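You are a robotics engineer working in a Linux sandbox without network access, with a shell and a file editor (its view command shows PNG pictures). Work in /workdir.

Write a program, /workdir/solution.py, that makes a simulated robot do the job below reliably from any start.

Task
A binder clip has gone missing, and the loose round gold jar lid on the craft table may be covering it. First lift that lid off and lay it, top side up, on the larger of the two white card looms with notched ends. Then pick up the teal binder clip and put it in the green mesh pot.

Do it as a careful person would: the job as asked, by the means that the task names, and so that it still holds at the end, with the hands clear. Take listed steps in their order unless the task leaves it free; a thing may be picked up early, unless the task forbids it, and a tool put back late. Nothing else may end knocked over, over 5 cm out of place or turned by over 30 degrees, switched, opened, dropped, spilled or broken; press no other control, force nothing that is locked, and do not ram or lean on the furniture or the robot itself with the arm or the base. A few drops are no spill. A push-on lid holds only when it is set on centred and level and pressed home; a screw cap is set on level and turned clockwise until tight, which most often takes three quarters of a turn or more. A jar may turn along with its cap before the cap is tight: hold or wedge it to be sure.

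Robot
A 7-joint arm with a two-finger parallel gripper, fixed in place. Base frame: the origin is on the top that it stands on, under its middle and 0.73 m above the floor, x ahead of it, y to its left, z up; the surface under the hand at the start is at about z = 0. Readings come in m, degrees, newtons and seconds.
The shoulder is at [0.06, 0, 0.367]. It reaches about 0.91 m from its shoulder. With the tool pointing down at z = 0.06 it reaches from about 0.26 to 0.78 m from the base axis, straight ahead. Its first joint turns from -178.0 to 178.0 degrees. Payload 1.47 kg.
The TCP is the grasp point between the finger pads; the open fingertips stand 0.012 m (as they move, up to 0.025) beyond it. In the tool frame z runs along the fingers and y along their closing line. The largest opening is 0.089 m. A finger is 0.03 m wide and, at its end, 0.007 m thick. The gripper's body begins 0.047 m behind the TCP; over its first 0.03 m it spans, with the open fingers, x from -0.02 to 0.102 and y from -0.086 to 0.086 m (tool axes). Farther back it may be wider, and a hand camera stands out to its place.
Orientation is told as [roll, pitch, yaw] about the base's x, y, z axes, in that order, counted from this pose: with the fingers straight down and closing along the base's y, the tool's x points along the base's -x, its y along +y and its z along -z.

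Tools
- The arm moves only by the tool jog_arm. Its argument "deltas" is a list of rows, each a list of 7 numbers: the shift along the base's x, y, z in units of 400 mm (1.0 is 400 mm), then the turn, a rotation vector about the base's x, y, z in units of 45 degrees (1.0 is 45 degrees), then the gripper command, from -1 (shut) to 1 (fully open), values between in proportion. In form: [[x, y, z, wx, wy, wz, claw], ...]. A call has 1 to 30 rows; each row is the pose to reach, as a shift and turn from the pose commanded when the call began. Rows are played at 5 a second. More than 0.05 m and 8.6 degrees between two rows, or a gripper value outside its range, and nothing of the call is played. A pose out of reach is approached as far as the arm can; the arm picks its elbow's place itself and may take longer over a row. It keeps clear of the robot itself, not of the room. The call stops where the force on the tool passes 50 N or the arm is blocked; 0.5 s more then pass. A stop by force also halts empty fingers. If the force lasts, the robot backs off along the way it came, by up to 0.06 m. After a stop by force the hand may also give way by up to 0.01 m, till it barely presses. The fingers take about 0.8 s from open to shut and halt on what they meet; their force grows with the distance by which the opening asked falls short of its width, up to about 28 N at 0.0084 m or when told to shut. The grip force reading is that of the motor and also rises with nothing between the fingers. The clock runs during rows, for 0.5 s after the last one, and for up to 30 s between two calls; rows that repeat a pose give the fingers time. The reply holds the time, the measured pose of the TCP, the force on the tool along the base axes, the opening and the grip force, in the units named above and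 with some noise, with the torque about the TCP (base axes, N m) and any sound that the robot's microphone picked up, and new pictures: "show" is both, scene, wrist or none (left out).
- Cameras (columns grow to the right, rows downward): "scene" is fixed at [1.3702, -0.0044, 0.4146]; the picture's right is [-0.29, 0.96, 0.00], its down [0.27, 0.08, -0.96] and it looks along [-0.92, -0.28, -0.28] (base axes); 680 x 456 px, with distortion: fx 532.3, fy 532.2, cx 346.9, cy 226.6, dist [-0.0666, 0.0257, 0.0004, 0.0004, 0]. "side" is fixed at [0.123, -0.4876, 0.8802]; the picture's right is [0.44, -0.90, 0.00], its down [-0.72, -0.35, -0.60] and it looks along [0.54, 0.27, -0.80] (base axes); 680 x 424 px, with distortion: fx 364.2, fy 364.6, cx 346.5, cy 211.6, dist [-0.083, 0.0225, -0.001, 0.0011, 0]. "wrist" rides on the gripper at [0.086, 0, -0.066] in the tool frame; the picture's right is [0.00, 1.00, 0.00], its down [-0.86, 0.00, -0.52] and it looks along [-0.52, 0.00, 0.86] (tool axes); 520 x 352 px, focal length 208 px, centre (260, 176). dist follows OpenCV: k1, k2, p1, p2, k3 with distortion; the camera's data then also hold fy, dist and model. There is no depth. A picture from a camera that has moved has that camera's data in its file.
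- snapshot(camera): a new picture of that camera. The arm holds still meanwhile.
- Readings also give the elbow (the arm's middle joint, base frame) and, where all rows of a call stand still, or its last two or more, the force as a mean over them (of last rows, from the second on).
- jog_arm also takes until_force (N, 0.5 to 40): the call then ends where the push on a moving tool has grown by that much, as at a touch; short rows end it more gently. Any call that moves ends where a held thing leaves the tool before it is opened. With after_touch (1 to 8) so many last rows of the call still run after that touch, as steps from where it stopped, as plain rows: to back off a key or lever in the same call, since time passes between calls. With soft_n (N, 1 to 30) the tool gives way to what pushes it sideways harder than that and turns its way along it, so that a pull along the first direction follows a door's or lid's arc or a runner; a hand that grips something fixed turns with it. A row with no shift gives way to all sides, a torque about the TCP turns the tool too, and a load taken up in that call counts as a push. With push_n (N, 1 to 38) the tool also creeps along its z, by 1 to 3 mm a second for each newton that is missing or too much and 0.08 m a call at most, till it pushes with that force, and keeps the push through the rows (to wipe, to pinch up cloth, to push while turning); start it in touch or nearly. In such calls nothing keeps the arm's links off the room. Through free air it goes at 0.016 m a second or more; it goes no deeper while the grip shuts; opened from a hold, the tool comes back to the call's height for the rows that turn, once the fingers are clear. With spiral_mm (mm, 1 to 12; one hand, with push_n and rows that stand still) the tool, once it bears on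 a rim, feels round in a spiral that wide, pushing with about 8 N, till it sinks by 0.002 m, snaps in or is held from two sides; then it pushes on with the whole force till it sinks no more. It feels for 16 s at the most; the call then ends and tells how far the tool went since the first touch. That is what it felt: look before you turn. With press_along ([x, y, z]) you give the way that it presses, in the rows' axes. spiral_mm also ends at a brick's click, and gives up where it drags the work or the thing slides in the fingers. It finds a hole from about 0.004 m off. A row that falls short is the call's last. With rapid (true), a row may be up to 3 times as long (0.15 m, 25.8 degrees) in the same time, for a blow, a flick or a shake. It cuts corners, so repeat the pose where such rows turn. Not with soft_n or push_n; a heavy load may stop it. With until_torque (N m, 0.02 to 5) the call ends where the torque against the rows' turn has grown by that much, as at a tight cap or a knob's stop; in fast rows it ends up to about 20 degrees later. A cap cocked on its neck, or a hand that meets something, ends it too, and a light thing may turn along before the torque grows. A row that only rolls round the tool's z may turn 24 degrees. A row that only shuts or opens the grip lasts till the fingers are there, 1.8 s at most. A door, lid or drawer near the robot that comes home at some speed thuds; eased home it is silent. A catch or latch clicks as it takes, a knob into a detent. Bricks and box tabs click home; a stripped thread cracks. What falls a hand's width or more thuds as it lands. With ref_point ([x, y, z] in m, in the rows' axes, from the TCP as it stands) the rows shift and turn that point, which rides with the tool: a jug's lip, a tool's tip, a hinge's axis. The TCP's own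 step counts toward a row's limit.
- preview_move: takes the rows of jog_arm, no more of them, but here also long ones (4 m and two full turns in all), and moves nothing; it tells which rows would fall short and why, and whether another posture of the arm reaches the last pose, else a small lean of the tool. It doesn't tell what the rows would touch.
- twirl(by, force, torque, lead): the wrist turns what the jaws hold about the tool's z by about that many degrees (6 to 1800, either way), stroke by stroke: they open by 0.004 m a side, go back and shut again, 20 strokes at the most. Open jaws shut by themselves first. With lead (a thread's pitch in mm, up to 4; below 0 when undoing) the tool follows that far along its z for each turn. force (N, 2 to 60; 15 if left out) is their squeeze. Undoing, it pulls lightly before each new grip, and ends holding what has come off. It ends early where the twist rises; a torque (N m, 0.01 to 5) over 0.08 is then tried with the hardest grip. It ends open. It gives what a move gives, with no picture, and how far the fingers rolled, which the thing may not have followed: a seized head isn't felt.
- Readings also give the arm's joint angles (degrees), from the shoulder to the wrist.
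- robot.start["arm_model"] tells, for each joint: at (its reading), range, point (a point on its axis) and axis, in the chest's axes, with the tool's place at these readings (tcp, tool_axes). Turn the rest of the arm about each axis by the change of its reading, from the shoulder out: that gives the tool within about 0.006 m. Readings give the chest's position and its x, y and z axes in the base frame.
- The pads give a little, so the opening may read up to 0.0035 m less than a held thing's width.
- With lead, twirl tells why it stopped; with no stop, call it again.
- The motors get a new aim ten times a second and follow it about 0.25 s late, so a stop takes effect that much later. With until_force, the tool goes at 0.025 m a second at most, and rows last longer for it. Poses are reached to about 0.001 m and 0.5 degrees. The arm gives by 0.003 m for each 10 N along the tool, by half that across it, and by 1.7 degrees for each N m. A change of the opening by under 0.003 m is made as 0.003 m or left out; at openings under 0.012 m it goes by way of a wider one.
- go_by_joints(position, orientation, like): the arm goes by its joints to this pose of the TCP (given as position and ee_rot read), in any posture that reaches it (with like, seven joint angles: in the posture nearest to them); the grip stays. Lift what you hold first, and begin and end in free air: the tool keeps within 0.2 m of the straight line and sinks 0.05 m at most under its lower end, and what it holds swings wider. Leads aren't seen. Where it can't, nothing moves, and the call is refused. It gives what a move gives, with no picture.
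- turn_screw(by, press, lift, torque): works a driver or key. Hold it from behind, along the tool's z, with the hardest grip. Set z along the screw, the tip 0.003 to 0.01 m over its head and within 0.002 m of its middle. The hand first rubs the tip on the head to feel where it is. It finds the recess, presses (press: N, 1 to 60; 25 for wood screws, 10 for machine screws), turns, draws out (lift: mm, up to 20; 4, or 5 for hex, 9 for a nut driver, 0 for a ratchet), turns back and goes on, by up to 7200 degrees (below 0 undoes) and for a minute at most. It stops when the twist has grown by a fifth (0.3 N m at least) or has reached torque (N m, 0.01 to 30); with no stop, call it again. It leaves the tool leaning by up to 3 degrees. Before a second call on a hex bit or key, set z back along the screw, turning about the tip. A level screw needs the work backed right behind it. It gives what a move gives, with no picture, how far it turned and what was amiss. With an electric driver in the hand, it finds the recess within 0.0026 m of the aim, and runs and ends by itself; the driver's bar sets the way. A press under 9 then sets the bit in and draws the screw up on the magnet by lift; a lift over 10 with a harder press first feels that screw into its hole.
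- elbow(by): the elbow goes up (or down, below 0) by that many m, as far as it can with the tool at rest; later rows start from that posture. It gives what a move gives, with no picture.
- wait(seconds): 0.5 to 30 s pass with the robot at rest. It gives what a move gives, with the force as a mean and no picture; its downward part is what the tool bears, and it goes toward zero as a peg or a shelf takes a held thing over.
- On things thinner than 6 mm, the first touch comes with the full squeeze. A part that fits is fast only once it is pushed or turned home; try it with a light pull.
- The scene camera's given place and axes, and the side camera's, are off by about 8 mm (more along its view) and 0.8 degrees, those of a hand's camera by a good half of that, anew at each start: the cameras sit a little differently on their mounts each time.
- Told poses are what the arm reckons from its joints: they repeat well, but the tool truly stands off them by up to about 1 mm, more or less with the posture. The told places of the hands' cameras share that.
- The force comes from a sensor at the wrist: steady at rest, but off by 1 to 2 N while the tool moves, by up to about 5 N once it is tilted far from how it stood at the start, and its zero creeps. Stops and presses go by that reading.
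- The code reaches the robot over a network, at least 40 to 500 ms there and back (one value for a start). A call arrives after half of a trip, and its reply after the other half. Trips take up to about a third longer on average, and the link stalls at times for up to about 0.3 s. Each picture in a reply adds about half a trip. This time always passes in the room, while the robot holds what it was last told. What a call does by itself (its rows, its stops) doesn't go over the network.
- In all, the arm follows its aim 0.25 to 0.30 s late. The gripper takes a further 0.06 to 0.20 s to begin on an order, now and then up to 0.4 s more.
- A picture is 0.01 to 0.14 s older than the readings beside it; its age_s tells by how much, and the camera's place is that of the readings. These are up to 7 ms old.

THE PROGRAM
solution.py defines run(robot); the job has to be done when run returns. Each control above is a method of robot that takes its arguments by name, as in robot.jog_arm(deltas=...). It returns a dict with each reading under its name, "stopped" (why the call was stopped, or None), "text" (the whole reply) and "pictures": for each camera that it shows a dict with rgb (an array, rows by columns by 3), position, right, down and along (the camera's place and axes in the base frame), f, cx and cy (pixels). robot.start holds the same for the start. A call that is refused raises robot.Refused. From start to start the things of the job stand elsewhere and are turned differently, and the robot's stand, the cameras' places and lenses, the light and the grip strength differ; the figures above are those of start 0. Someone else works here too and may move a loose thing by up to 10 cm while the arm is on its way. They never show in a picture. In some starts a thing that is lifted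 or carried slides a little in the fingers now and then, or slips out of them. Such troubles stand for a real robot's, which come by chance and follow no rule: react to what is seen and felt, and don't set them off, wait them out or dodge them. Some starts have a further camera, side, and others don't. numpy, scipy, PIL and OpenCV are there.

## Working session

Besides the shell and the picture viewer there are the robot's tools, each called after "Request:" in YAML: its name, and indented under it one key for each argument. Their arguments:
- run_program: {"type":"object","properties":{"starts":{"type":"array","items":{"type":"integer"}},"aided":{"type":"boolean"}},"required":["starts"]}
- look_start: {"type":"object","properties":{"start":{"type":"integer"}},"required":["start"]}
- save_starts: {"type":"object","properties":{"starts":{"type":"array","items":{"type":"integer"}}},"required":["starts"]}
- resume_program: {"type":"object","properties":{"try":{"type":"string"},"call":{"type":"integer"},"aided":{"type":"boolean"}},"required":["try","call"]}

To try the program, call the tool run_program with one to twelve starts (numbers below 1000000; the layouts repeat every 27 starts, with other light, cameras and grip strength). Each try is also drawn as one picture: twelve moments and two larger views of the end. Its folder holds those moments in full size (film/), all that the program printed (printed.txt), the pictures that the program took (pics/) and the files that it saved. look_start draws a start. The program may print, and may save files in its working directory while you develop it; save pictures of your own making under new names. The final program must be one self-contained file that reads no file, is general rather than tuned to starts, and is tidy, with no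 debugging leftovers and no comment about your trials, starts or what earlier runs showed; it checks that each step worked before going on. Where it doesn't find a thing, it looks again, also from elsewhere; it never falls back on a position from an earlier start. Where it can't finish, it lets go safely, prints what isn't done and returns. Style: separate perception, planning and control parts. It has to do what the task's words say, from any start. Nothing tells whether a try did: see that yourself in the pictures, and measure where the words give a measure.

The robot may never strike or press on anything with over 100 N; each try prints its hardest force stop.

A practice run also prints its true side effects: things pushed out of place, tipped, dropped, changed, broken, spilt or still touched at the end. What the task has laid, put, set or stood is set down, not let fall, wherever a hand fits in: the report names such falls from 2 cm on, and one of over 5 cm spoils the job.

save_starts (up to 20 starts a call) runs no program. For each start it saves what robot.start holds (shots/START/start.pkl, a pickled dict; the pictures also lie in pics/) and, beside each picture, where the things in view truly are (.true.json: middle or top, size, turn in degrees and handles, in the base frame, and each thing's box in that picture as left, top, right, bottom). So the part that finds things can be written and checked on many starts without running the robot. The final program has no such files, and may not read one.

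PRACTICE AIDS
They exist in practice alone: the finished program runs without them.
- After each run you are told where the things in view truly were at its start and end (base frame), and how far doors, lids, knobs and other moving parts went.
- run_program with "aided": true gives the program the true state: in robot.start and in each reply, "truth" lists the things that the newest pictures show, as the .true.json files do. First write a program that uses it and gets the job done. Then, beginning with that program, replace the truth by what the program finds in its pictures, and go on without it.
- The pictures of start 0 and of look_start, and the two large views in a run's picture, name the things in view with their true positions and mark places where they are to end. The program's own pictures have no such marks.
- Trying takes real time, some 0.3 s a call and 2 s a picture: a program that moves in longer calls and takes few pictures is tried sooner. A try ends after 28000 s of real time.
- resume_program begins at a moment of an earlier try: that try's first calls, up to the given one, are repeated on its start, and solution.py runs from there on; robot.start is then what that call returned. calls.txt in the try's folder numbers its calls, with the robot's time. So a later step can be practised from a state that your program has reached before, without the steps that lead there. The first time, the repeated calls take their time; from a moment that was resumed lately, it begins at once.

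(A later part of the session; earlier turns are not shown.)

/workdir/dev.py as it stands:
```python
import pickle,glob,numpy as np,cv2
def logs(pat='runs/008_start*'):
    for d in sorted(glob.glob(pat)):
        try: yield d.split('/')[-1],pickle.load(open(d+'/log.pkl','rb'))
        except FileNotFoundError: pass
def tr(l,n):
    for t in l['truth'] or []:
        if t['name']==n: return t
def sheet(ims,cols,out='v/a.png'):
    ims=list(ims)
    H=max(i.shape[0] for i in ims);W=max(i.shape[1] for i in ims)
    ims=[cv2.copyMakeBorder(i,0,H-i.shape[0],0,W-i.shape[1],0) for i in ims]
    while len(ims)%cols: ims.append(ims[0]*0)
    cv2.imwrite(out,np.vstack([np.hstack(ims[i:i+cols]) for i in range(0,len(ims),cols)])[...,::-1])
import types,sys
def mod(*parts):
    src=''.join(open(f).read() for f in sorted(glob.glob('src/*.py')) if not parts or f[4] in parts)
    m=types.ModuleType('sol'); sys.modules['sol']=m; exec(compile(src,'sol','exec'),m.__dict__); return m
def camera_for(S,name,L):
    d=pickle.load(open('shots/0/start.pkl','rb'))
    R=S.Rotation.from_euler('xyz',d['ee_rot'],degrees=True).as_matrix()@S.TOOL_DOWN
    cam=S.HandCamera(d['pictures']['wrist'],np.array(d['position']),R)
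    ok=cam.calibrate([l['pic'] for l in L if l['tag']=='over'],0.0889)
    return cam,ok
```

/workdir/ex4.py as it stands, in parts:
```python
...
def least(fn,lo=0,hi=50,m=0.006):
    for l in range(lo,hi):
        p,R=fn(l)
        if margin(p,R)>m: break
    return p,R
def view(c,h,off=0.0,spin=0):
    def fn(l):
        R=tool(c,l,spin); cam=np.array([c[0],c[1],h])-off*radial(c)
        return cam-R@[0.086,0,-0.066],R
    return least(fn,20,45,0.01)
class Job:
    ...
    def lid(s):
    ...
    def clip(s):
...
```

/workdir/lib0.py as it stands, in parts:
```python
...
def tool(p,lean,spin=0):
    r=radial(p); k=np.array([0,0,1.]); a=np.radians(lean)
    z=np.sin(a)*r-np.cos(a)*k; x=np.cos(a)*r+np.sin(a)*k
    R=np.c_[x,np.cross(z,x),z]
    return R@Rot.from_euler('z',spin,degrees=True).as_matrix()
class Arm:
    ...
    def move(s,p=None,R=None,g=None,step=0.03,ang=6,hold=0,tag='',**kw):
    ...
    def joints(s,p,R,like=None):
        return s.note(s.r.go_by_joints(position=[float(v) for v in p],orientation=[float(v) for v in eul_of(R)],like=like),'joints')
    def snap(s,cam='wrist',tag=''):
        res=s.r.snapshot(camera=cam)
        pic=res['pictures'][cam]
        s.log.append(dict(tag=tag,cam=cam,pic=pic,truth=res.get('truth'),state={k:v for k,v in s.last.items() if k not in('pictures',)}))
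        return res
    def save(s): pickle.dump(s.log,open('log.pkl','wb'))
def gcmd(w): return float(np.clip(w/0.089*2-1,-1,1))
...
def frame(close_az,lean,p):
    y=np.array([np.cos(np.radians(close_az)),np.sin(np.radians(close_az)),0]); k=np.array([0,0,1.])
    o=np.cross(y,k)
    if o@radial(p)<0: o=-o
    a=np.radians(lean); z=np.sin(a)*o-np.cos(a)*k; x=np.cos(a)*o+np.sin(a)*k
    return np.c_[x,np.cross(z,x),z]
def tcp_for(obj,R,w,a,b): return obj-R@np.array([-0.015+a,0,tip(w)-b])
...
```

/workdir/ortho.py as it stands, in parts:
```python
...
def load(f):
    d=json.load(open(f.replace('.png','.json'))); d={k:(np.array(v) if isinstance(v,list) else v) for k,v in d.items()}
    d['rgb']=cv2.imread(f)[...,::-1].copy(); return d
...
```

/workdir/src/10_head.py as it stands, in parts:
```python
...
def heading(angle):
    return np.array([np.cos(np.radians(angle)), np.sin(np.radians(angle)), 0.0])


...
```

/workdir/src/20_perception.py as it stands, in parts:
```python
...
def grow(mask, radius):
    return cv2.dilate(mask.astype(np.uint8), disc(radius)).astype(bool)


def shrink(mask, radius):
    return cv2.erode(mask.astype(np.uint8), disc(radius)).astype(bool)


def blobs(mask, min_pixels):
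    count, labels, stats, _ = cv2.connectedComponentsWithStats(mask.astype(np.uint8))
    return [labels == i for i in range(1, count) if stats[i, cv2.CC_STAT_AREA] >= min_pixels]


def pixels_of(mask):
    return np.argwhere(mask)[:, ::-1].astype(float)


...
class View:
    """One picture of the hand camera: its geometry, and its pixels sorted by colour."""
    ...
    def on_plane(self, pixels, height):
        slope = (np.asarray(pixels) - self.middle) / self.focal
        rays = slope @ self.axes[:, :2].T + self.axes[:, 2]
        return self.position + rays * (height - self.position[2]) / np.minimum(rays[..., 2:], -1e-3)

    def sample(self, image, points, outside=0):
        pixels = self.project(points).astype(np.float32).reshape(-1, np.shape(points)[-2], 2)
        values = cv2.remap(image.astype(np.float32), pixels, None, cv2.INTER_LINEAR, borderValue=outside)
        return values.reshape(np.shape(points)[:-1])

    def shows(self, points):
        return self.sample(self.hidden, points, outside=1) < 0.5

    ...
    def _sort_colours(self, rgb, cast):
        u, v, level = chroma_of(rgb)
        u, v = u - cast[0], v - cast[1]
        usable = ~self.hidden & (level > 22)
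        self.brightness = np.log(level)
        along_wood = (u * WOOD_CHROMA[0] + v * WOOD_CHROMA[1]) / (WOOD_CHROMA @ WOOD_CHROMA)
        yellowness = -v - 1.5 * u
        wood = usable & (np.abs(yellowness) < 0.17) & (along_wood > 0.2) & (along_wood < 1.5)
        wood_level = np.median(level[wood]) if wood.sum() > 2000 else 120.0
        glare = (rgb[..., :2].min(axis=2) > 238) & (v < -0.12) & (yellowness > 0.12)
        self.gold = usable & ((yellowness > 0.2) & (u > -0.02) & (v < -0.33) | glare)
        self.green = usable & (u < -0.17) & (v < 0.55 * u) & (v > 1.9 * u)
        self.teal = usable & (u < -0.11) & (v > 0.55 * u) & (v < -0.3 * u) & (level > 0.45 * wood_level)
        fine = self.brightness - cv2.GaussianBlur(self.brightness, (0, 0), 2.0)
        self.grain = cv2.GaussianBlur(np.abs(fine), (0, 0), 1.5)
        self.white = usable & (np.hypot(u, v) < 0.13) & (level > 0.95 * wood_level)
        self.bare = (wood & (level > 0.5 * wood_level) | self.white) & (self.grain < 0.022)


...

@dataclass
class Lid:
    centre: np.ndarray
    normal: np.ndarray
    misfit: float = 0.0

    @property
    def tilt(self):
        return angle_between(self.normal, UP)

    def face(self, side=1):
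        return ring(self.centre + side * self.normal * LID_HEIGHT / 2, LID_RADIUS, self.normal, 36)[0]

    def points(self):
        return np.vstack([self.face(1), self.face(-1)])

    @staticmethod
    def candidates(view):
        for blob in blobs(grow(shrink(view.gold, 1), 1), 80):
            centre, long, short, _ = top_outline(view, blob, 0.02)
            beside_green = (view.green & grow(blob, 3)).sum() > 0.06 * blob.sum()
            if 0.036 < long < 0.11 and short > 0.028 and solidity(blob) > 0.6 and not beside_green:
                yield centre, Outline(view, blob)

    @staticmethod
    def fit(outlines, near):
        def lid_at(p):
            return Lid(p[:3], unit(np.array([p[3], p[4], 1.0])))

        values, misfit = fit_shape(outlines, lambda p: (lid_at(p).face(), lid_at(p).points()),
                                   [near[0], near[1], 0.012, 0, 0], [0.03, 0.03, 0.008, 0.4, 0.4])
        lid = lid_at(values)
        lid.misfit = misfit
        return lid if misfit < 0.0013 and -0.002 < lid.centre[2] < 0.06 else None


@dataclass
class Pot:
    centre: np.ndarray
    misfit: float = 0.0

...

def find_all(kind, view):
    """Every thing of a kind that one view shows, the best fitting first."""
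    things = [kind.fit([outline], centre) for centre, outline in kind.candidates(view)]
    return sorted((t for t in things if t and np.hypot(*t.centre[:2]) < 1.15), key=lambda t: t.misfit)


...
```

View /workdir/v/a.png

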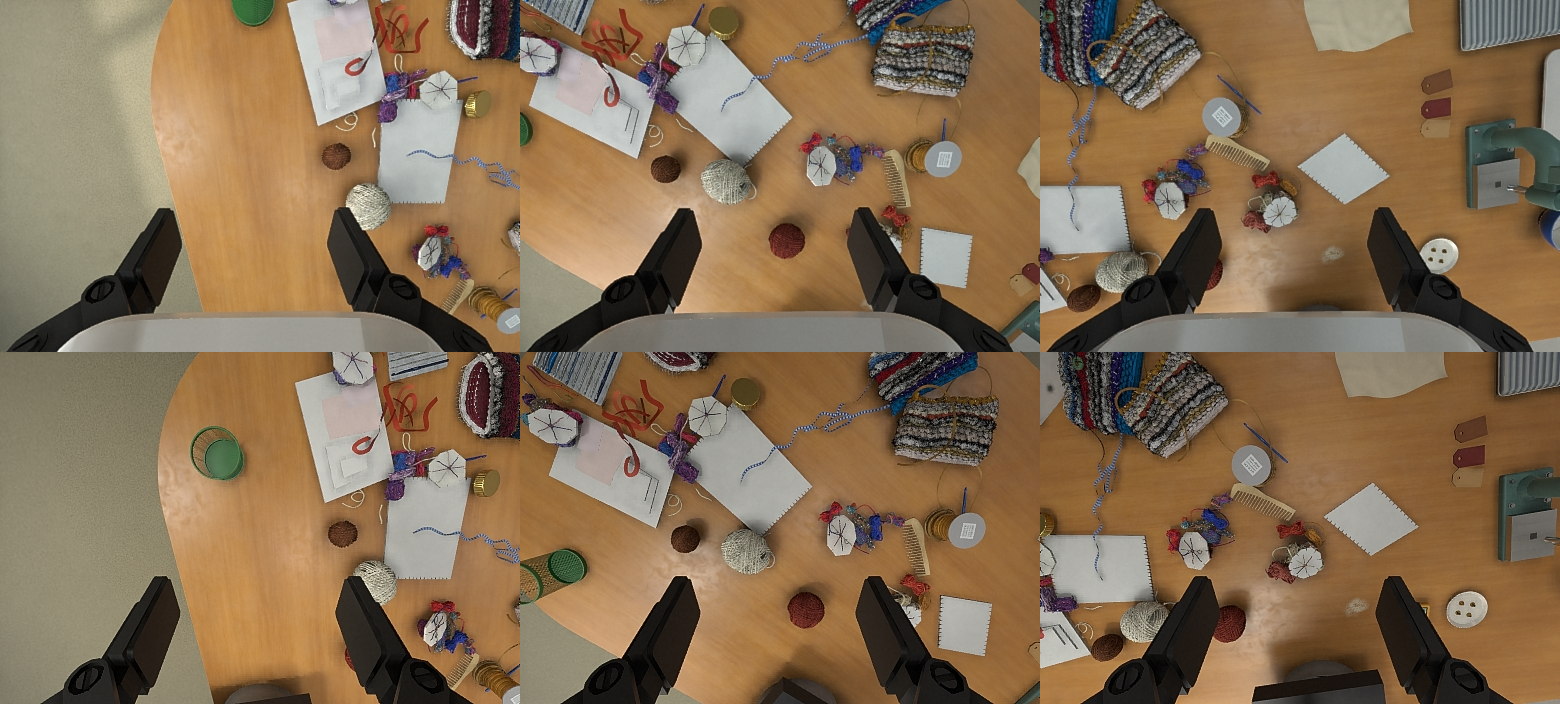

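```bash
cd /workdir; python - <<'E'
import pickle
d=pickle.load(open('shots/0/start.pkl','rb'))
print([j['range'] for j in d['arm_model']['joints']] if 'joints' in d['arm_model'] else d['arm_model'])
E
sed -e '/^def run(robot):/,$d' ex4.py > ex4lib.py
cat > ex5.py <<'E'
def quiet(s,res,tag=''):
    s.last=res; return res
Arm.note=quiet
def run(robot):
    j=Job(robot); a=j.a; j.upd=lambda res:[j.k.__setitem__(t['name'],t) for t in res['truth']]
    c=SH+0.55*np.array([np.cos(np.radians(-55)),np.sin(np.radians(-55)),0]); p,R=view(c,0.45)
    a.joints(p,R,like=[-55,0,0,100,0,50,0]); j.snap('over')
    r=robot.preview_move(deltas=[[0.1,0,0,0,0,0,1],[2,0,0,0,0,0,1]]); print({k:v for k,v in r.items()})
    r=robot.preview_move(deltas=[[0.1,0,0,0,0,0,1]]); print({k:v for k,v in r.items()})
    j.k['lid0']=j.k['lid']; j.lid()
    home=np.array([0.55,-0.08,0])
    def pick(off,w=0.04,roll=0):
        c=j.c('binder clip'); a.move(a.p+up*max(0,0.1-a.p[2])); a.move(*view(c,0.2,0.03),g=gcmd(0.06)); j.snap('c1')
        c=j.c('binder clip'); t=j.k['binder clip']
        def fn(l):
            R=frame(t['yaw']+off,l,c); k=c*[1,1,0]
            if off==0: y=np.radians(t['yaw']); k=k+0.004*np.array([np.sin(y),-np.cos(y),0])
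            return tcp_for(k,R,0.025,max(0,15-l)*0.001,0),R
        p,R=least(fn,0,m=0.004)
        a.move(p+0.03*up,R,g=gcmd(w)); j.snap('c2')
        a.move(p-0.005*up,R,until_force=2); a.move(a.p+0.0015*up); a.move(g=-1,hold=2); j.snap('c3')
        w0=a.last['width']; t1=j.k['binder clip']
        r=a.move(a.p+0.03*up); j.snap('c4'); t2=j.k['binder clip']
        print('off',off,'before',t['centre'],t['yaw'],t['tilt'],'w',w0,a.last['width'],'shut',t1['yaw'],t1['tilt'],'up',t2['centre'],t2['yaw'],t2['tilt'],r['stopped'])
        return a.last['width']>0.005 and not r['stopped']
    def put():
        a.move(a.p-0.04*up,until_force=2); a.move(g=gcmd(0.05),hold=2); a.move(a.p+0.05*up); j.snap('put')
    try:
        j.k.setdefault('binder clip',j.k['lid0'])
        for i in range(3):
            if not pick(0): continue
            if a.move(a.p*[1,1,0]+0.11*up)['stopped']: continue
            if a.move(home+0.11*up,tool(home,0))['stopped']: continue
            a.move(home+0.05*up); put(); break
        for off in (90,70,55,40,25,12,-80):
            if pick(off,0.046):
                r=a.move(a.p+[0.05,0,0],step=0.03); r2=a.move(a.p-[0.05,0,0],step=0.03); print('  shake',a.last['width'],r['stopped'],r2['stopped'])
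                put()
            else: a.move(a.p+0.05*up,g=gcmd(0.06))
    finally: a.save()
E
cat lib0.py ex4lib.py ex5.py > solution.py
```

```text
{'at': [81.2, -37.8, -65.48, 128.68, -35.7, 72.86, -146.76], 'range': [[-175.0, 175.0], [-116.0, 118.0], [-175.0, 175.0], [-3.0, 181.0], [-175.0, 175.0], [-95.0, 178.0], [-175.0, 175.0]], 'point': [[0.06, 0.0, 0.0], [0.06, 0.0, 0.0], [0.0325, -0.1775, 0.2316], [0.0824, -0.1678, 0.2449], [0.3965, -0.0163, 0.2039], [0.3965, -0.0163, 0.2039], [0.4601, 0.0252, 0.1069]], 'axis': [[0.0, 0.0, 1.0], [-0.9882, 0.1529, 0.0], [-0.0937, -0.6057, 0.7902], [-0.3002, 0.7739, 0.5576], [0.7996, 0.5229, -0.2953], [-0.5473, 0.8369, 0.0001], [-0.0005, -0.0003, -1.0]], 'slides': [False, False, False, False, False, False, False], 'tcp': [0.46, 0.0252, -0.0429], 'tool_axes': [[-1.0, 0.0009, 0.0005], [0.0009, 1.0, -0.0003], [-0.0005, -0.0003, -1.0]]}
```

Request:
run_program:
  starts: [0]
  aided: true

```text
start 0: the program ran to its end; ended at 231 s after 168 calls; force stops 0; side effects: none; picture: runs/009_start0/film.png
truly, at the start (base frame, m): lid middle [0.582, -0.561, 0.015], turned -1.0 degrees; large card loom middle [0.5, -0.441, 0.003], turned 0.0 degrees; hook pot middle [0.849, -0.133, 0.049], turned -46.0 degrees; yarn ball middle [0.528, -0.253, 0.024]; yarn ball middle [0.408, -0.307, 0.032]
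truly, at the end (base frame, m): lid middle [0.447, -0.44, 0.013], turned 0.0 degrees; large card loom middle [0.5, -0.442, 0.003], turned 0.0 degrees; binder clip middle [0.394, -0.639, 0.009], turned 44.0 degrees; hook pot middle [0.849, -0.133, 0.049], turned -46.0 degrees; binder clip arm middle [0.396, -0.64, 0.015], turned to -0.0 degrees (shut 0.0, open 34.0); flowered ribbon end middle [0.416, -0.649, 0.004]; flowered ribbon middle [0.433, -0.586, 0.004]; gold strap middle [0.252, -0.716, 0.03]; woven pouch middle [0.347, -0.807, 0.017]; tiny orange yarn hank middle [0.276, -0.519, 0.003]; yarn strand middle [0.304, -0.477, 0.017]; sparkly teal yarn hank middle [0.275, -0.506, 0.004]; scarlet-red yarn hank middle [0.306, -0.477, 0.008]; woven pouch middle [0.226, -0.735, 0.018]; yarn strand middle [0.238, -0.516, 0.006]; dotted lining middle [0.478, -0.835, 0.003], its own corners [[0.412, -0.933, 0.003], [0.59, -0.832, 0.004], [0.521, -0.747, 0.006], [0.389, -0.827, 0.016]], 100% lying open
truly, parts that move: binder clip arm turns from 0 (shut) to 34 (open) degrees: -0 at the start, -0 to -0 on the way, -0 at the end
-0.334, 0.011], [0.376, -0.334, 0.011]], 'top_z': 0.011}, {'name': 'yarn ball', 'centre': [0.225, -0.271, 0.031], 'corners': [[0.24, -0.232, 0.031], [0.187, -0.258, 0.031], [0.211, -0.31, 0.031], [0.263, -0.284, 0.031]], 'top_z': 0.067}, {'name': 'sparkly teal yarn hank', 'centre': [0.275, -0.506, 0.004], 'corners': [[0.281, -0.5, 0.004], [0.268, -0.503, 0.004], [0.269, -0.512, 0.004], [0.283, -0.509, 0.004]], 'top_z': 0.009}, {'name': 'plum-purple yarn hank', 'centre': [0.225, -0.471, 0.009], 'size': [0.04, 0.032, 0.018], 'yaw': 0.0, 'tilt': 0, 'foot_top_z': [0.0, 0.018]}, {'name': 'long silver tinsel hank', 'centre': [0.239, -0.499, 0.005],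 'size': [0.043, 0.018, 0.01], 'yaw': 0.0, 'tilt': 0, 'foot_top_z': [0.0, 0.01]}, {'name': 'yarn strand', 'centre': [0.204, -0.449, 0.004], 'corners': [[0.226, -0.449, 0.016], [0.178, -0.452, 0.002], [0.178, -0.452, 0.002], [0.226, -0.449, 0.016]], 'top_z': 0.016}, {'name': 'yarn strand', 'centre': [0.238, -0.516, 0.006], 'corners': [[0.225, -0.485, 0.021], [0.197, -0.532, 0.008], [0.251, -0.534, 0.001], [0.264, -0.504, 0.003]], 'top_z': 0.021}, {'name': 'short silver tinsel hank', 'centre': [0.197, -0.475, 0.005], 'size': [0.032, 0.019, 0.009], 'yaw': 0.0, 'tilt': 0, 'foot_top_z': [0.0, 0.009]}], 'pictures': {}}
off 0 before [0.584, -0.562, 0.005] -9.0 0 w 0.0 0.0 shut -7.0 0 up [0.568, -0.657, 0.005] -7.0 0 None
off 0 before [0.568, -0.657, 0.005] -7.0 0 w 0.0 0.0 shut -7.0 0 up [0.568, -0.657, 0.005] -7.0 0 None
off 0 before [0.568, -0.657, 0.005] -7.0 0 w 0.0 0.0 shut -7.0 0 up [0.568, -0.657, 0.005] -7.0 0 None
off 90 before [0.568, -0.657, 0.005] -7.0 0 w 0.0 0.0 shut -7.0 0 up [0.568, -0.657, 0.005] -7.0 0 None
off 70 before [0.568, -0.657, 0.005] -7.0 0 w 0.0321 0.0321 shut -16.0 4 up [0.57, -0.656, 0.035] -16.0 4 None
  shake 0.0321 None None
off 55 before [0.544, -0.657, 0.005] -17.0 0 w 0.0289 0.0289 shut -2.0 18 up [0.547, -0.651, 0.041] -2.0 18 None
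  shake 0.0289 None None
off 40 before [0.519, -0.651, 0.005] 3.0 0 w 0.0273 0.0267 shut 18.0 6 up [0.521, -0.648, 0.035] 19.0 7 None
  shake 0.0267 None None
off 25 before [0.493, -0.648, 0.005] 19.0 0 w 0.0275 0.0273 shut 24.0 2 up [0.495, -0.646, 0.034] 26.0 3 None
  shake 0.0273 None None
off 12 before [0.466, -0.646, 0.005] 28.0 0 w 0.0257 0.0257 shut 43.0 1 up [0.466, -0.644, 0.033] 43.0 1 None
  shake 0.0251 None None
off -80 before [0.441, -0.644, 0.005] 42.0 0 w 0.0057 0.0057 shut 54.0 44 up [0.437, -0.643, 0.033] 53.0 46 None
  shake 0.0051 None None
```

```bash
cd /workdir; head -c 1500 runs/009_start0/printed.txt; echo; cat > t4.py <<'E'
from dev import *
name,L=next(logs('runs/009_start0'))
ims=[]
for i,l in enumerate(L):
    t=tr(l,'binder clip'); s=l['state']
    if l['tag'][0]=='c' and i<26: print(i,l['tag'],s['t'],s['position'],s['ee_rot'],s['width'],s['contact_force'],(s['stopped'] or '')[:30],t and (t['centre'],t['yaw']))
    if l['tag'] in('c2','c3') and len(ims)<12: ims.append(l['pic']['rgb'])
sheet(ims,4)
E
python t4.py
```

```text
   * lid [0.582, -0.561, 0.015] -1.0 17
   * large card loom [0.5, -0.441, 0.003] 0.0 0
   * hook pot [0.849, -0.133, 0.049] -46.0 0
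{'stopped': None, 'text': 'would fall short: row 2 (row 2: the arm is stretched; short by 0.429 m and 0.0 degrees; no clear posture reaches the last pose from here)', 'would fall short': 'row 2 (row 2: the arm is stretched; short by 0.429 m and 0.0 degrees; no clear posture reaches the last pose from here)', 'truth': [{'name': 'lid', 'centre': [0.582, -0.561, 0.015], 'size': [0.054, 0.054, 0.015], 'yaw': -1.0, 'tilt': 17, 'foot_top_z': [-0.001, 0.031]}, {'name': 'large card loom', 'centre': [0.5, -0.441, 0.003], 'size': [0.256, 0.197, 0.005], 'yaw': 0.0, 'tilt': 0, 'foot_top_z': [0.0, 0.005]}, {'name': 'hook pot', 'centre': [0.849, -0.133, 0.049], 'size': [0.08, 0.08, 0.098], 'yaw': -46.0, 'tilt': 0, 'foot_top_z': [0.0, 0.098]}, {'name': 'yarn ball', 'centre': [0.408, -0.307, 0.032], 'corners': [[0.369, -0.274, 0.031], [0.356, -0.323, 0.031], [0.448, -0.34, 0.031], [0.461, -0.291, 0.031]], 'top_z': 0.067}, {'name': 'red-and-blue-yarn braiding disc', 'centre': [0.263, -0.45, 0.021], 'size': [0.07, 0.081, 0.04], 'yaw': 0.0, 'tilt': 0, 'foot_top_z': [0.001, 0.041]}, {'name': 'yarn strand', 'centre': [0.304, -0.477, 0.017], 'corners': [[0.298, -0.455, 0.02], [0.292, -0.482, 0.01], [0.31, -0.488, 0.017], [0.31, -0.47, 0.017]], 'top_z': 0.02}, {'name': 'maroon and purple yarn hank', 'centre': [0.255, -0.434, 0.015], 'size': [0.043, 0.033, 0.029], 'yaw
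8 c1 34.2 [0.5233, -0.4964, 0.1087] [0.1, 19.9, 132.8] 0.0597 [-0.6, -0.1, -0.2]  ([0.584, -0.562, 0.005], -9.0)
9 c2 37.5 [0.5833, -0.5661, 0.0591] [0.0, 30.0, 80.9] 0.0397 [-0.4, -0.2, 0.3]  ([0.568, -0.657, 0.005], -7.0)
10 c3 44.3 [0.5838, -0.5679, 0.0307] [-0.1, 30.0, 81.0] 0.0 [-0.2, -0.5, -0.1]  ([0.568, -0.657, 0.005], -7.0)
11 c4 46.3 [0.5833, -0.5674, 0.0604] [-0.1, 30.0, 81.0] 0.0 [-0.3, -0.4, 0.0]  ([0.568, -0.657, 0.005], -7.0)
12 c1 50.9 [0.515, -0.5866, 0.1094] [0.1, 19.8, 127.7] 0.0597 [-0.1, 0.1, 0.0]  ([0.568, -0.657, 0.005], -7.0)
13 c2 54.0 [0.5632, -0.6467, 0.0617] [1.0, 46.8, 87.2] 0.0397 [-0.1, -0.3, 0.3]  ([0.568, -0.657, 0.005], -7.0)
14 c3 58.6 [0.5628, -0.6467, 0.0612] [1.0, 46.8, 87.3] 0.0 [-0.3, -0.4, -0.2]  None
15 c4 60.5 [0.5626, -0.646, 0.0914] [1.0, 46.8, 87.3] 0.0 [-0.4, -0.2, 0.0]  None
16 c1 64.9 [0.5145, -0.5868, 0.1094] [0.3, 20.5, 127.9] 0.0599 [-0.3, -0.1, -0.1]  ([0.568, -0.657, 0.005], -7.0)
17 c2 67.9 [0.5641, -0.6462, 0.0613] [0.8, 46.5, 87.2] 0.04 [-0.3, -0.5, -0.1]  ([0.568, -0.657, 0.005], -7.0)
18 c3 72.3 [0.5633, -0.6462, 0.0615] [0.9, 46.4, 87.2] 0.0 [-0.3, -0.4, 0.1]  None
19 c4 74.0 [0.5634, -0.6454, 0.0919] [0.7, 46.4, 87.2] 0.0 [0.0, -0.6, 0.1]  None
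20 c1 78.1 [0.5141, -0.5869, 0.1089] [0.2, 20.4, 127.6] 0.0599 [0.0, 0.1, -0.2]  ([0.568, -0.657, 0.005], -7.0)
21 c2 82.0 [0.5546, -0.6508, 0.063] [-1.2, 46.6, 168.6] 0.0459 [-0.5, 0.3, 0.1]  ([0.568, -0.657, 0.005], -7.0)
22 c3 87.7 [0.5537, -0.6495, 0.0608] [-1.4, 46.6, 168.6] 0.0 [-0.5, 0.2, 0.0]  None
23 c4 90.0 [0.5546, -0.6494, 0.0908] [-1.3, 46.6, 168.6] 0.0 [-0.7, 0.5, -0.4]  None
24 c1 96.3 [0.5142, -0.5877, 0.1095] [0.0, 20.0, 127.6] 0.0597 [0.0, 0.0, -0.2]  ([0.568, -0.657, 0.005], -7.0)
25 c2 99.0 [0.5625, -0.6538, 0.0577] [-0.1, 44.0, 152.9] 0.0456 [-0.5, 0.4, -0.1]  ([0.568, -0.657, 0.005], -7.0)
```

View /workdir/v/a.png

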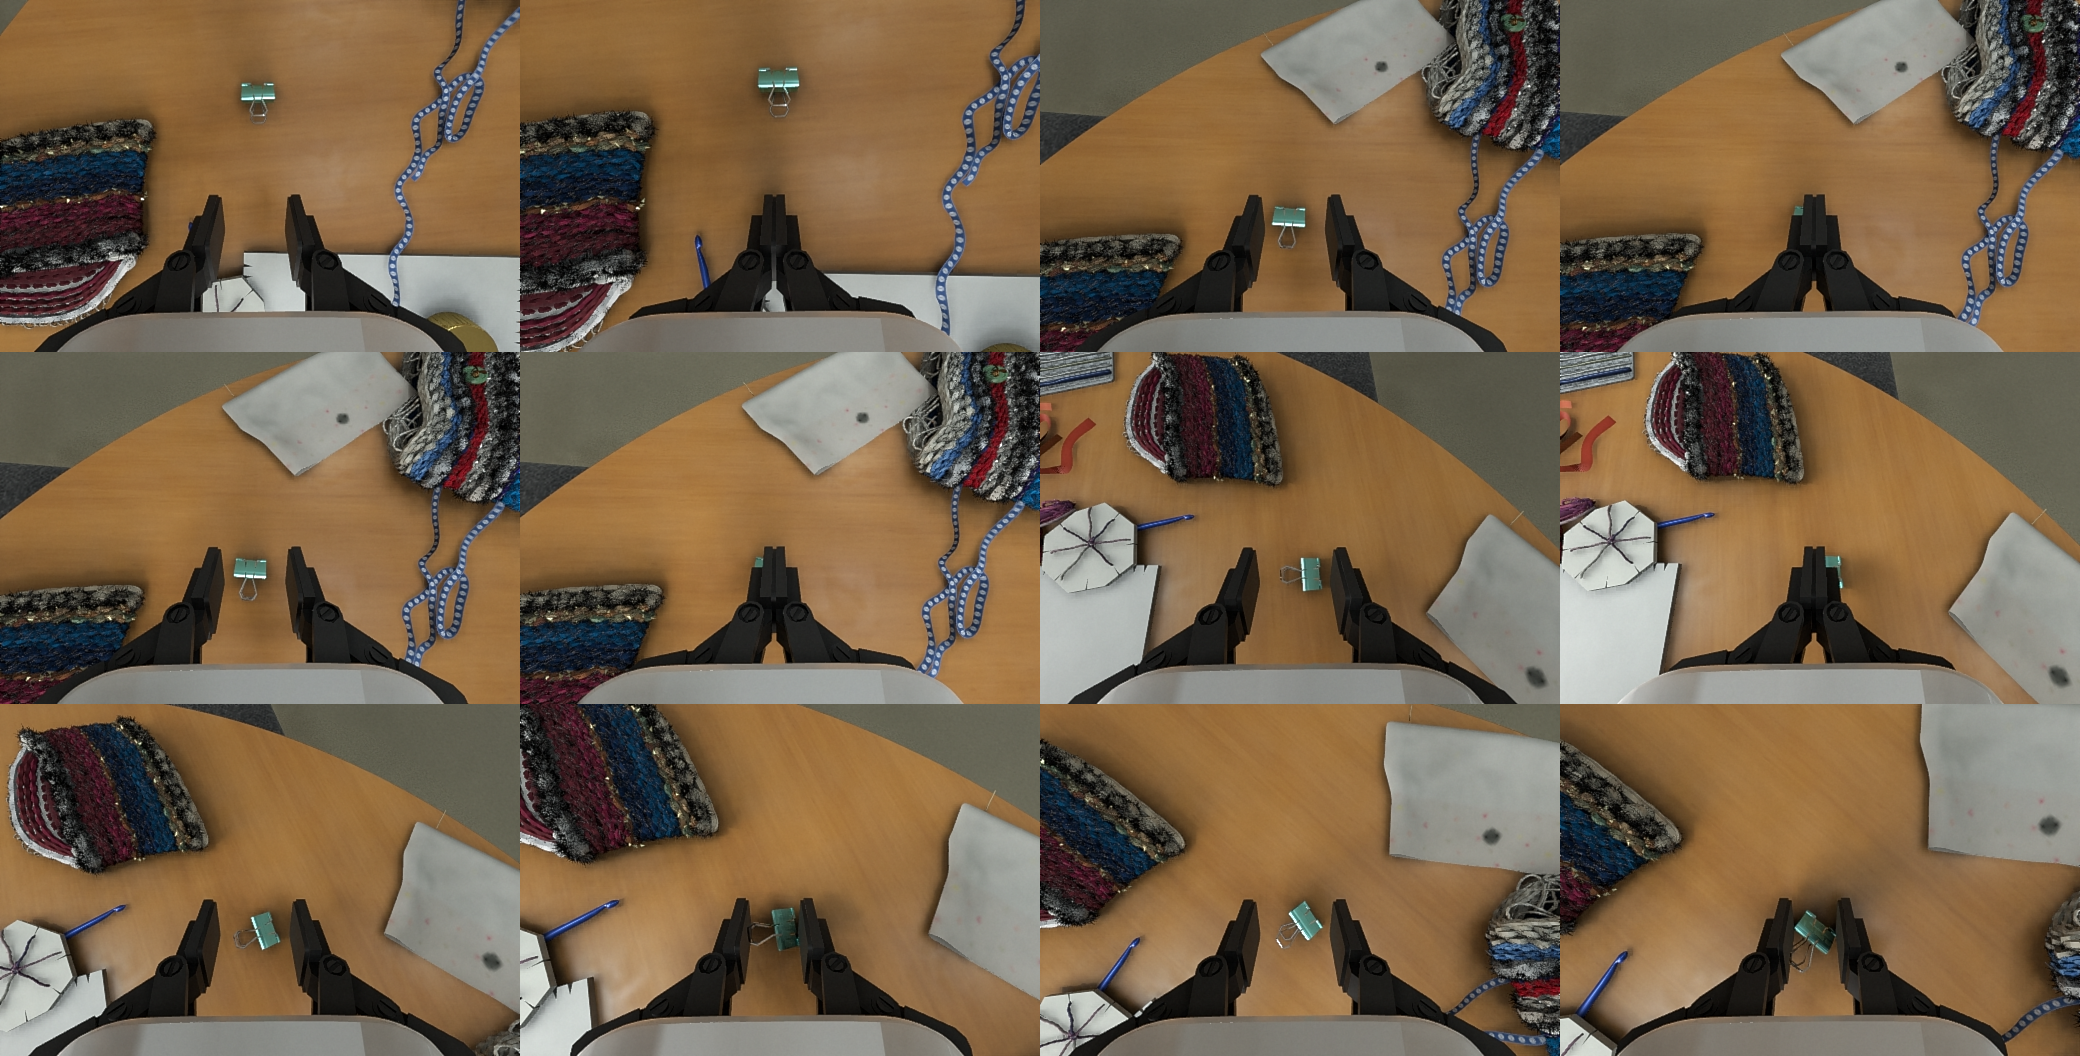

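```bash
cd /workdir
cat > t5.py <<'E'
from dev import *
S=mod()
ims=[]
for name,L in logs():
    if name[-1] not in '056': continue
    cam,ok=camera_for(S,name,L)
    for l in [x for x in L if x['tag']=='over'][1:2]+[x for x in L if x['tag']=='lid7']:
        v=S.View(l['pic'],cam,l['state']['width'])
        c=np.array(tr(l,'large card loom')['centre'])
        g=np.stack(np.meshgrid(c[0]+np.arange(-200,200)*0.001,c[1]-np.arange(-140,140)*0.001,[0.005]),-1)[:,:,0]
        im=np.dstack([v.sample(l['pic']['rgb'][...,i],g) for i in range(3)]).astype(np.uint8)
        m=np.dstack([v.sample(v.white,g)*255,v.sample(v.bare,g)*255,v.sample(v.hidden,g)*255]).astype(np.uint8)
        ims+=[im,m]
sheet(ims,4)
E
python t5.py
```

```text
(no output)
```

View /workdir/v/a.png

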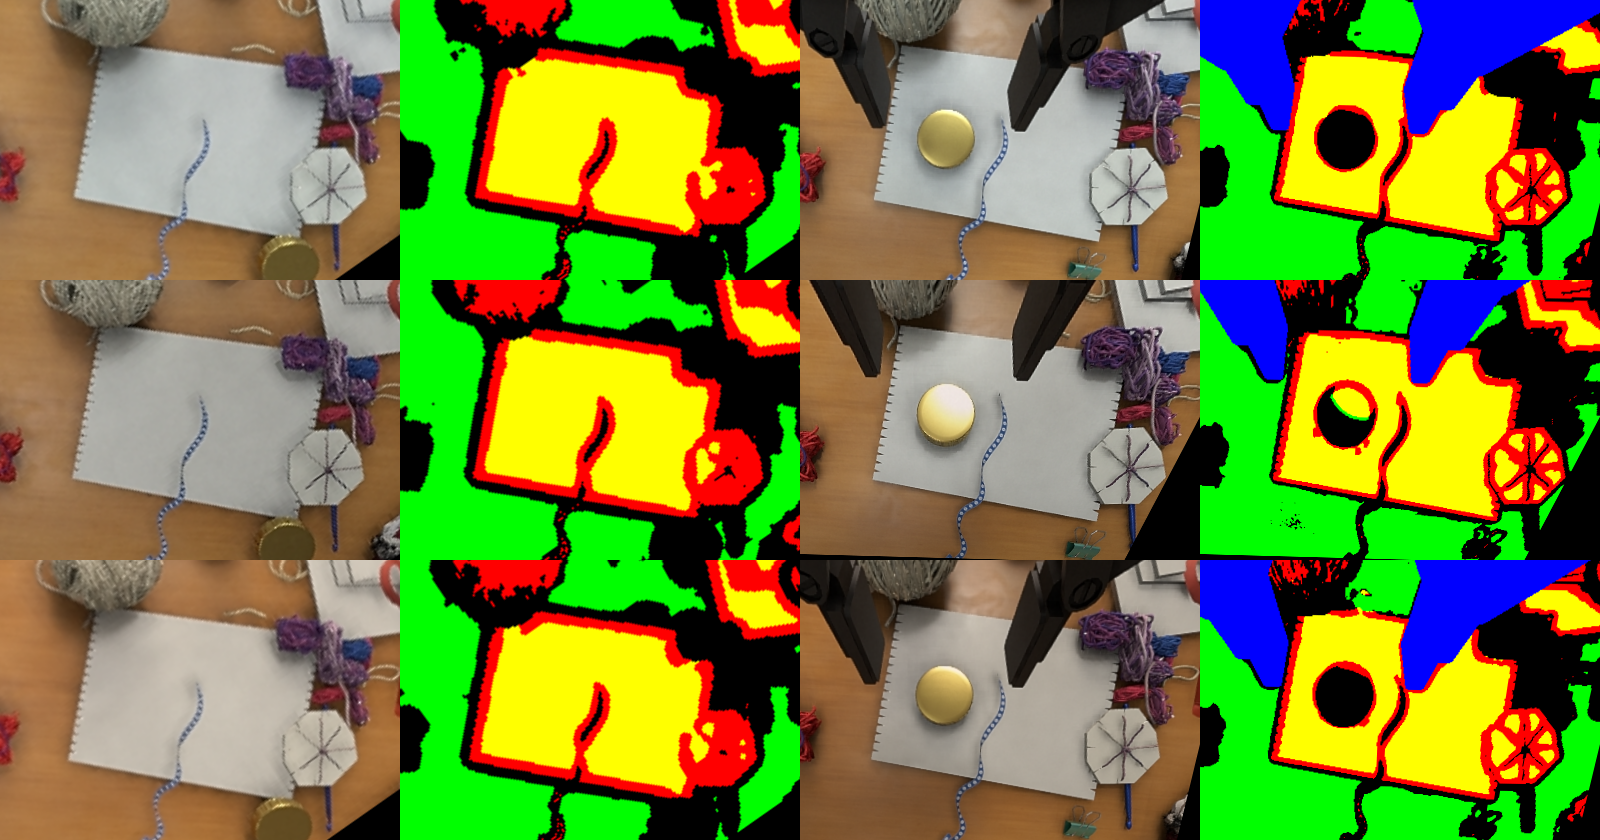

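```bash
cd /workdir; python - <<'E'
s=open('src/20_perception.py').read()
s=s.replace("""        self.bare = (wood & (level > 0.5 * wood_level) | self.white) & (self.grain < 0.022)
""","""        smooth = self.grain < 0.022
        self.card = self.white & grow(shrink(self.white & smooth, 1), 5)
        self.table = wood & grow(shrink(wood & smooth & (level > 0.45 * wood_level), 1), 4)
""")
s=s.replace("""def find_all(kind, view):""",'''@dataclass
class Loom:
    centre: np.ndarray
    yaw: float
    size: np.ndarray            # along and across the yaw
    notches: float = 0.0        # strength of the regular ripple along its most rippled side

    @property
    def area(self):
        return float(np.prod(self.size))

    @property
    def axes(self):
        return np.column_stack([heading(self.yaw), heading(self.yaw + 90)])

    def margin(self, points):
        """How far points lie inside its edges."""
        return (self.size / 2 - np.abs((points - self.centre) @ self.axes)).min(axis=-1)

    @staticmethod
    def find_all(view):
        """The white cards with a notched end that a view shows, the largest first."""
        joined = shrink(grow(view.card, 3), 3)
        cards = [Loom._fit(view, blob) for blob in blobs(grow(shrink(joined, 4), 4), 700)]
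        return sorted((c for c in cards if c and c.notches > 0.02), key=lambda card: -card.area)

    @staticmethod
    def _fit(view, blob):
        rim = blob & ~shrink(blob, 1)
        points = view.on_plane(pixels_of(rim), LOOM_THICKNESS)
        middle = points.mean(axis=0)
        steps = np.arange(-0.3, 0.3, 0.001)

        def profile(angle):
            counts = np.histogram((points - middle) @ heading(angle), np.append(steps, 0.3) - 0.0005)[0]
            return ndimage.gaussian_filter1d(counts.astype(float), 1.5)

        yaw = max(np.arange(0, 90, 0.5), key=lambda a: (profile(a) ** 2 + profile(a + 90) ** 2).sum())
        sides = np.array([[steps[np.argmax(profile(a) * (sign * steps > 0.02))] for sign in (-1, 1)]
                          for a in (yaw, yaw + 90)])
        loom = Loom(middle, yaw, sides[:, 1] - sides[:, 0])
        loom.centre = middle + loom.axes @ sides.mean(axis=1)
        if loom.size.min() < 0.06 or np.hypot(*loom.centre[:2]) > 1.0:
            return None
        loom.notches = max(loom._ripple(view, axis, sign, inset) for axis in (0, 1) for sign in (-1, 1)
                           for inset in (-0.001, 0.001, 0.003))
        return loom

    def _ripple(self, view, axis, sign, inset):
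        along = np.arange(-0.5, 0.5, 0.001 / self.size[1 - axis]) * self.size[1 - axis]
        line = (self.centre + sign * (self.size[axis] / 2 - inset) * self.axes[:, axis]
                + np.outer(along, self.axes[:, 1 - axis]))
        level = view.sample(view.brightness, line)
        ripple = np.clip(level - ndimage.gaussian_filter1d(level, 5), -0.08, 0.08) * view.shows(line)
        waves = np.exp(2j * np.pi * np.outer(np.arange(60, 160), along))
        strength = 2 * np.abs(waves @ ripple) / len(along)
        return strength.max() - 2 * np.median(strength)


def find_all(kind, view):''')
open('src/20_perception.py','w').write(s)
E
cat > t6.py <<'E'
from dev import *
import time
S=mod(); np.set_printoptions(precision=3,suppress=True)
for name,L in logs():
    cam,ok=camera_for(S,name,L); print(name)
    for l in L:
        if l['tag'] in('over','lid1','lid7'):
            v=S.View(l['pic'],cam,l['state']['width']); t=time.time()
            j=S.shrink(S.grow(v.card,3),3)
            c=[S.Loom._fit(v,b) for b in S.blobs(S.grow(S.shrink(j,4),4),700)]
            print('  ',l['tag'],' | '.join('%.3f %.3f %.0fx%.0f n%.0f'%(*k.centre[:2],*(k.size*1000),k.notches*1000) for k in c if k))
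E
python t6.py
```

```text
008_start0
   over 0.712 -0.288 194x147 n7 | 0.498 -0.434 158x221 n16
   over 0.500 -0.438 162x224 n51 | 0.718 -0.290 196x148 n8 | -0.120 -0.444 112x142 n40 | 0.684 0.206 158x149 n2
   over -0.425 -0.526 171x320 n6 | 0.116 -0.605 74x75 n17 | -0.125 -0.445 114x153 n66 | -0.465 -0.352 97x87 n7 | 0.454 -0.431 159x119 n54
   lid1 0.511 -0.479 133x238 n19
   lid7 0.500 -0.442 160x222 n64 | 0.593 -0.316 320x63 n20
008_start1
   over 0.706 0.235 259x409 n2 | 0.679 -0.289 228x148 n10 | 0.448 -0.439 162x225 n10
   over 0.447 -0.440 160x223 n12 | 0.662 -0.293 193x146 n9 | -0.015 -0.618 75x74 n13 | 0.585 0.166 103x112 n2 | -0.179 -0.445 115x150 n14
   over 0.055 -0.602 76x74 n12 | -0.176 -0.443 141x135 n6 | 0.445 -0.439 157x219 n12 | 0.600 -0.273 61x90 n33
   lid1 0.450 -0.440 160x223 n30
   lid7 0.448 -0.441 159x222 n71 | 0.702 -0.262 132x67 n14
008_start2
   over 0.667 -0.294 102x148 n2 | 0.500 -0.432 159x221 n30 | 0.623 0.361 67x211 n2
   over 0.500 -0.436 161x223 n62 | 0.715 -0.289 196x147 n6 | 0.046 -0.615 75x73 n17 | -0.125 -0.439 114x150 n49 | 0.649 0.204 228x165 n3
   over -0.194 -0.733 180x105 n5 | 0.116 -0.603 75x75 n18 | -0.125 -0.443 114x153 n65 | -0.469 -0.347 99x89 n11 | 0.448 -0.427 157x111 n61
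   lid1 0.501 -0.438 161x222 n25 | 0.503 -0.366 325x74 n4
   lid7 0.500 -0.440 160x222 n64
008_start4
   over 0.591 0.308 270x143 n3 | 0.676 -0.290 228x149 n18 | 0.445 -0.440 164x225 n17
   over 0.442 -0.438 160x222 n41 | 0.674 -0.289 223x147 n19 | -0.022 -0.619 76x75 n17 | 0.573 0.199 164x101 n2 | -0.189 -0.444 115x155 n40
   over -0.215 -0.721 61x96 n6 | 0.053 -0.601 76x73 n26 | -0.180 -0.441 144x134 n10 | 0.441 -0.437 156x216 n45
   lid1 0.502 -0.449 162x110 n22
   lid7 0.446 -0.441 161x221 n64 | 0.690 -0.263 112x75 n9
008_start5
   over 0.679 -0.288 227x147 n19 | 0.448 -0.436 159x220 n38
   over 0.449 -0.440 161x223 n66 | 0.681 -0.290 229x147 n17 | -0.013 -0.616 74x74 n18 | -0.179 -0.437 111x139 n51 | 0.661 0.226 210x179 n2
   over -0.247 -0.731 179x88 n7 | 0.057 -0.605 75x72 n31 | -0.179 -0.445 114x154 n70 | -0.523 -0.350 98x90 n8 | 0.448 -0.442 156x219 n50 | 0.617 -0.269 61x82 n24
   lid1 0.447 -0.450 138x220 n28
   lid7 0.448 -0.443 159x221 n64 | 0.706 -0.279 112x98 n24
008_start6
   over 0.711 -0.296 192x150 n10 | 0.663 0.297 69x338 n2 | 0.497 -0.445 165x225 n25
   over 0.494 -0.442 160x221 n58 | 0.721 -0.294 221x144 n15 | 0.041 -0.623 77x70 n20 | -0.138 -0.446 116x155 n43 | 0.616 0.136 104x136 n5 | 0.144 -0.128 430x320 n8
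   over -0.190 -0.736 159x107 n6 | 0.110 -0.603 75x69 n24 | -0.133 -0.443 114x158 n66 | -0.484 -0.345 101x92 n4 | 0.463 -0.437 153x172 n57
   lid1 0.492 -0.475 90x222 n41
   lid7 0.491 -0.475 92x220 n72 | 0.589 -0.322 328x84 n8 | 0.448 -0.400 106x320 n7
```

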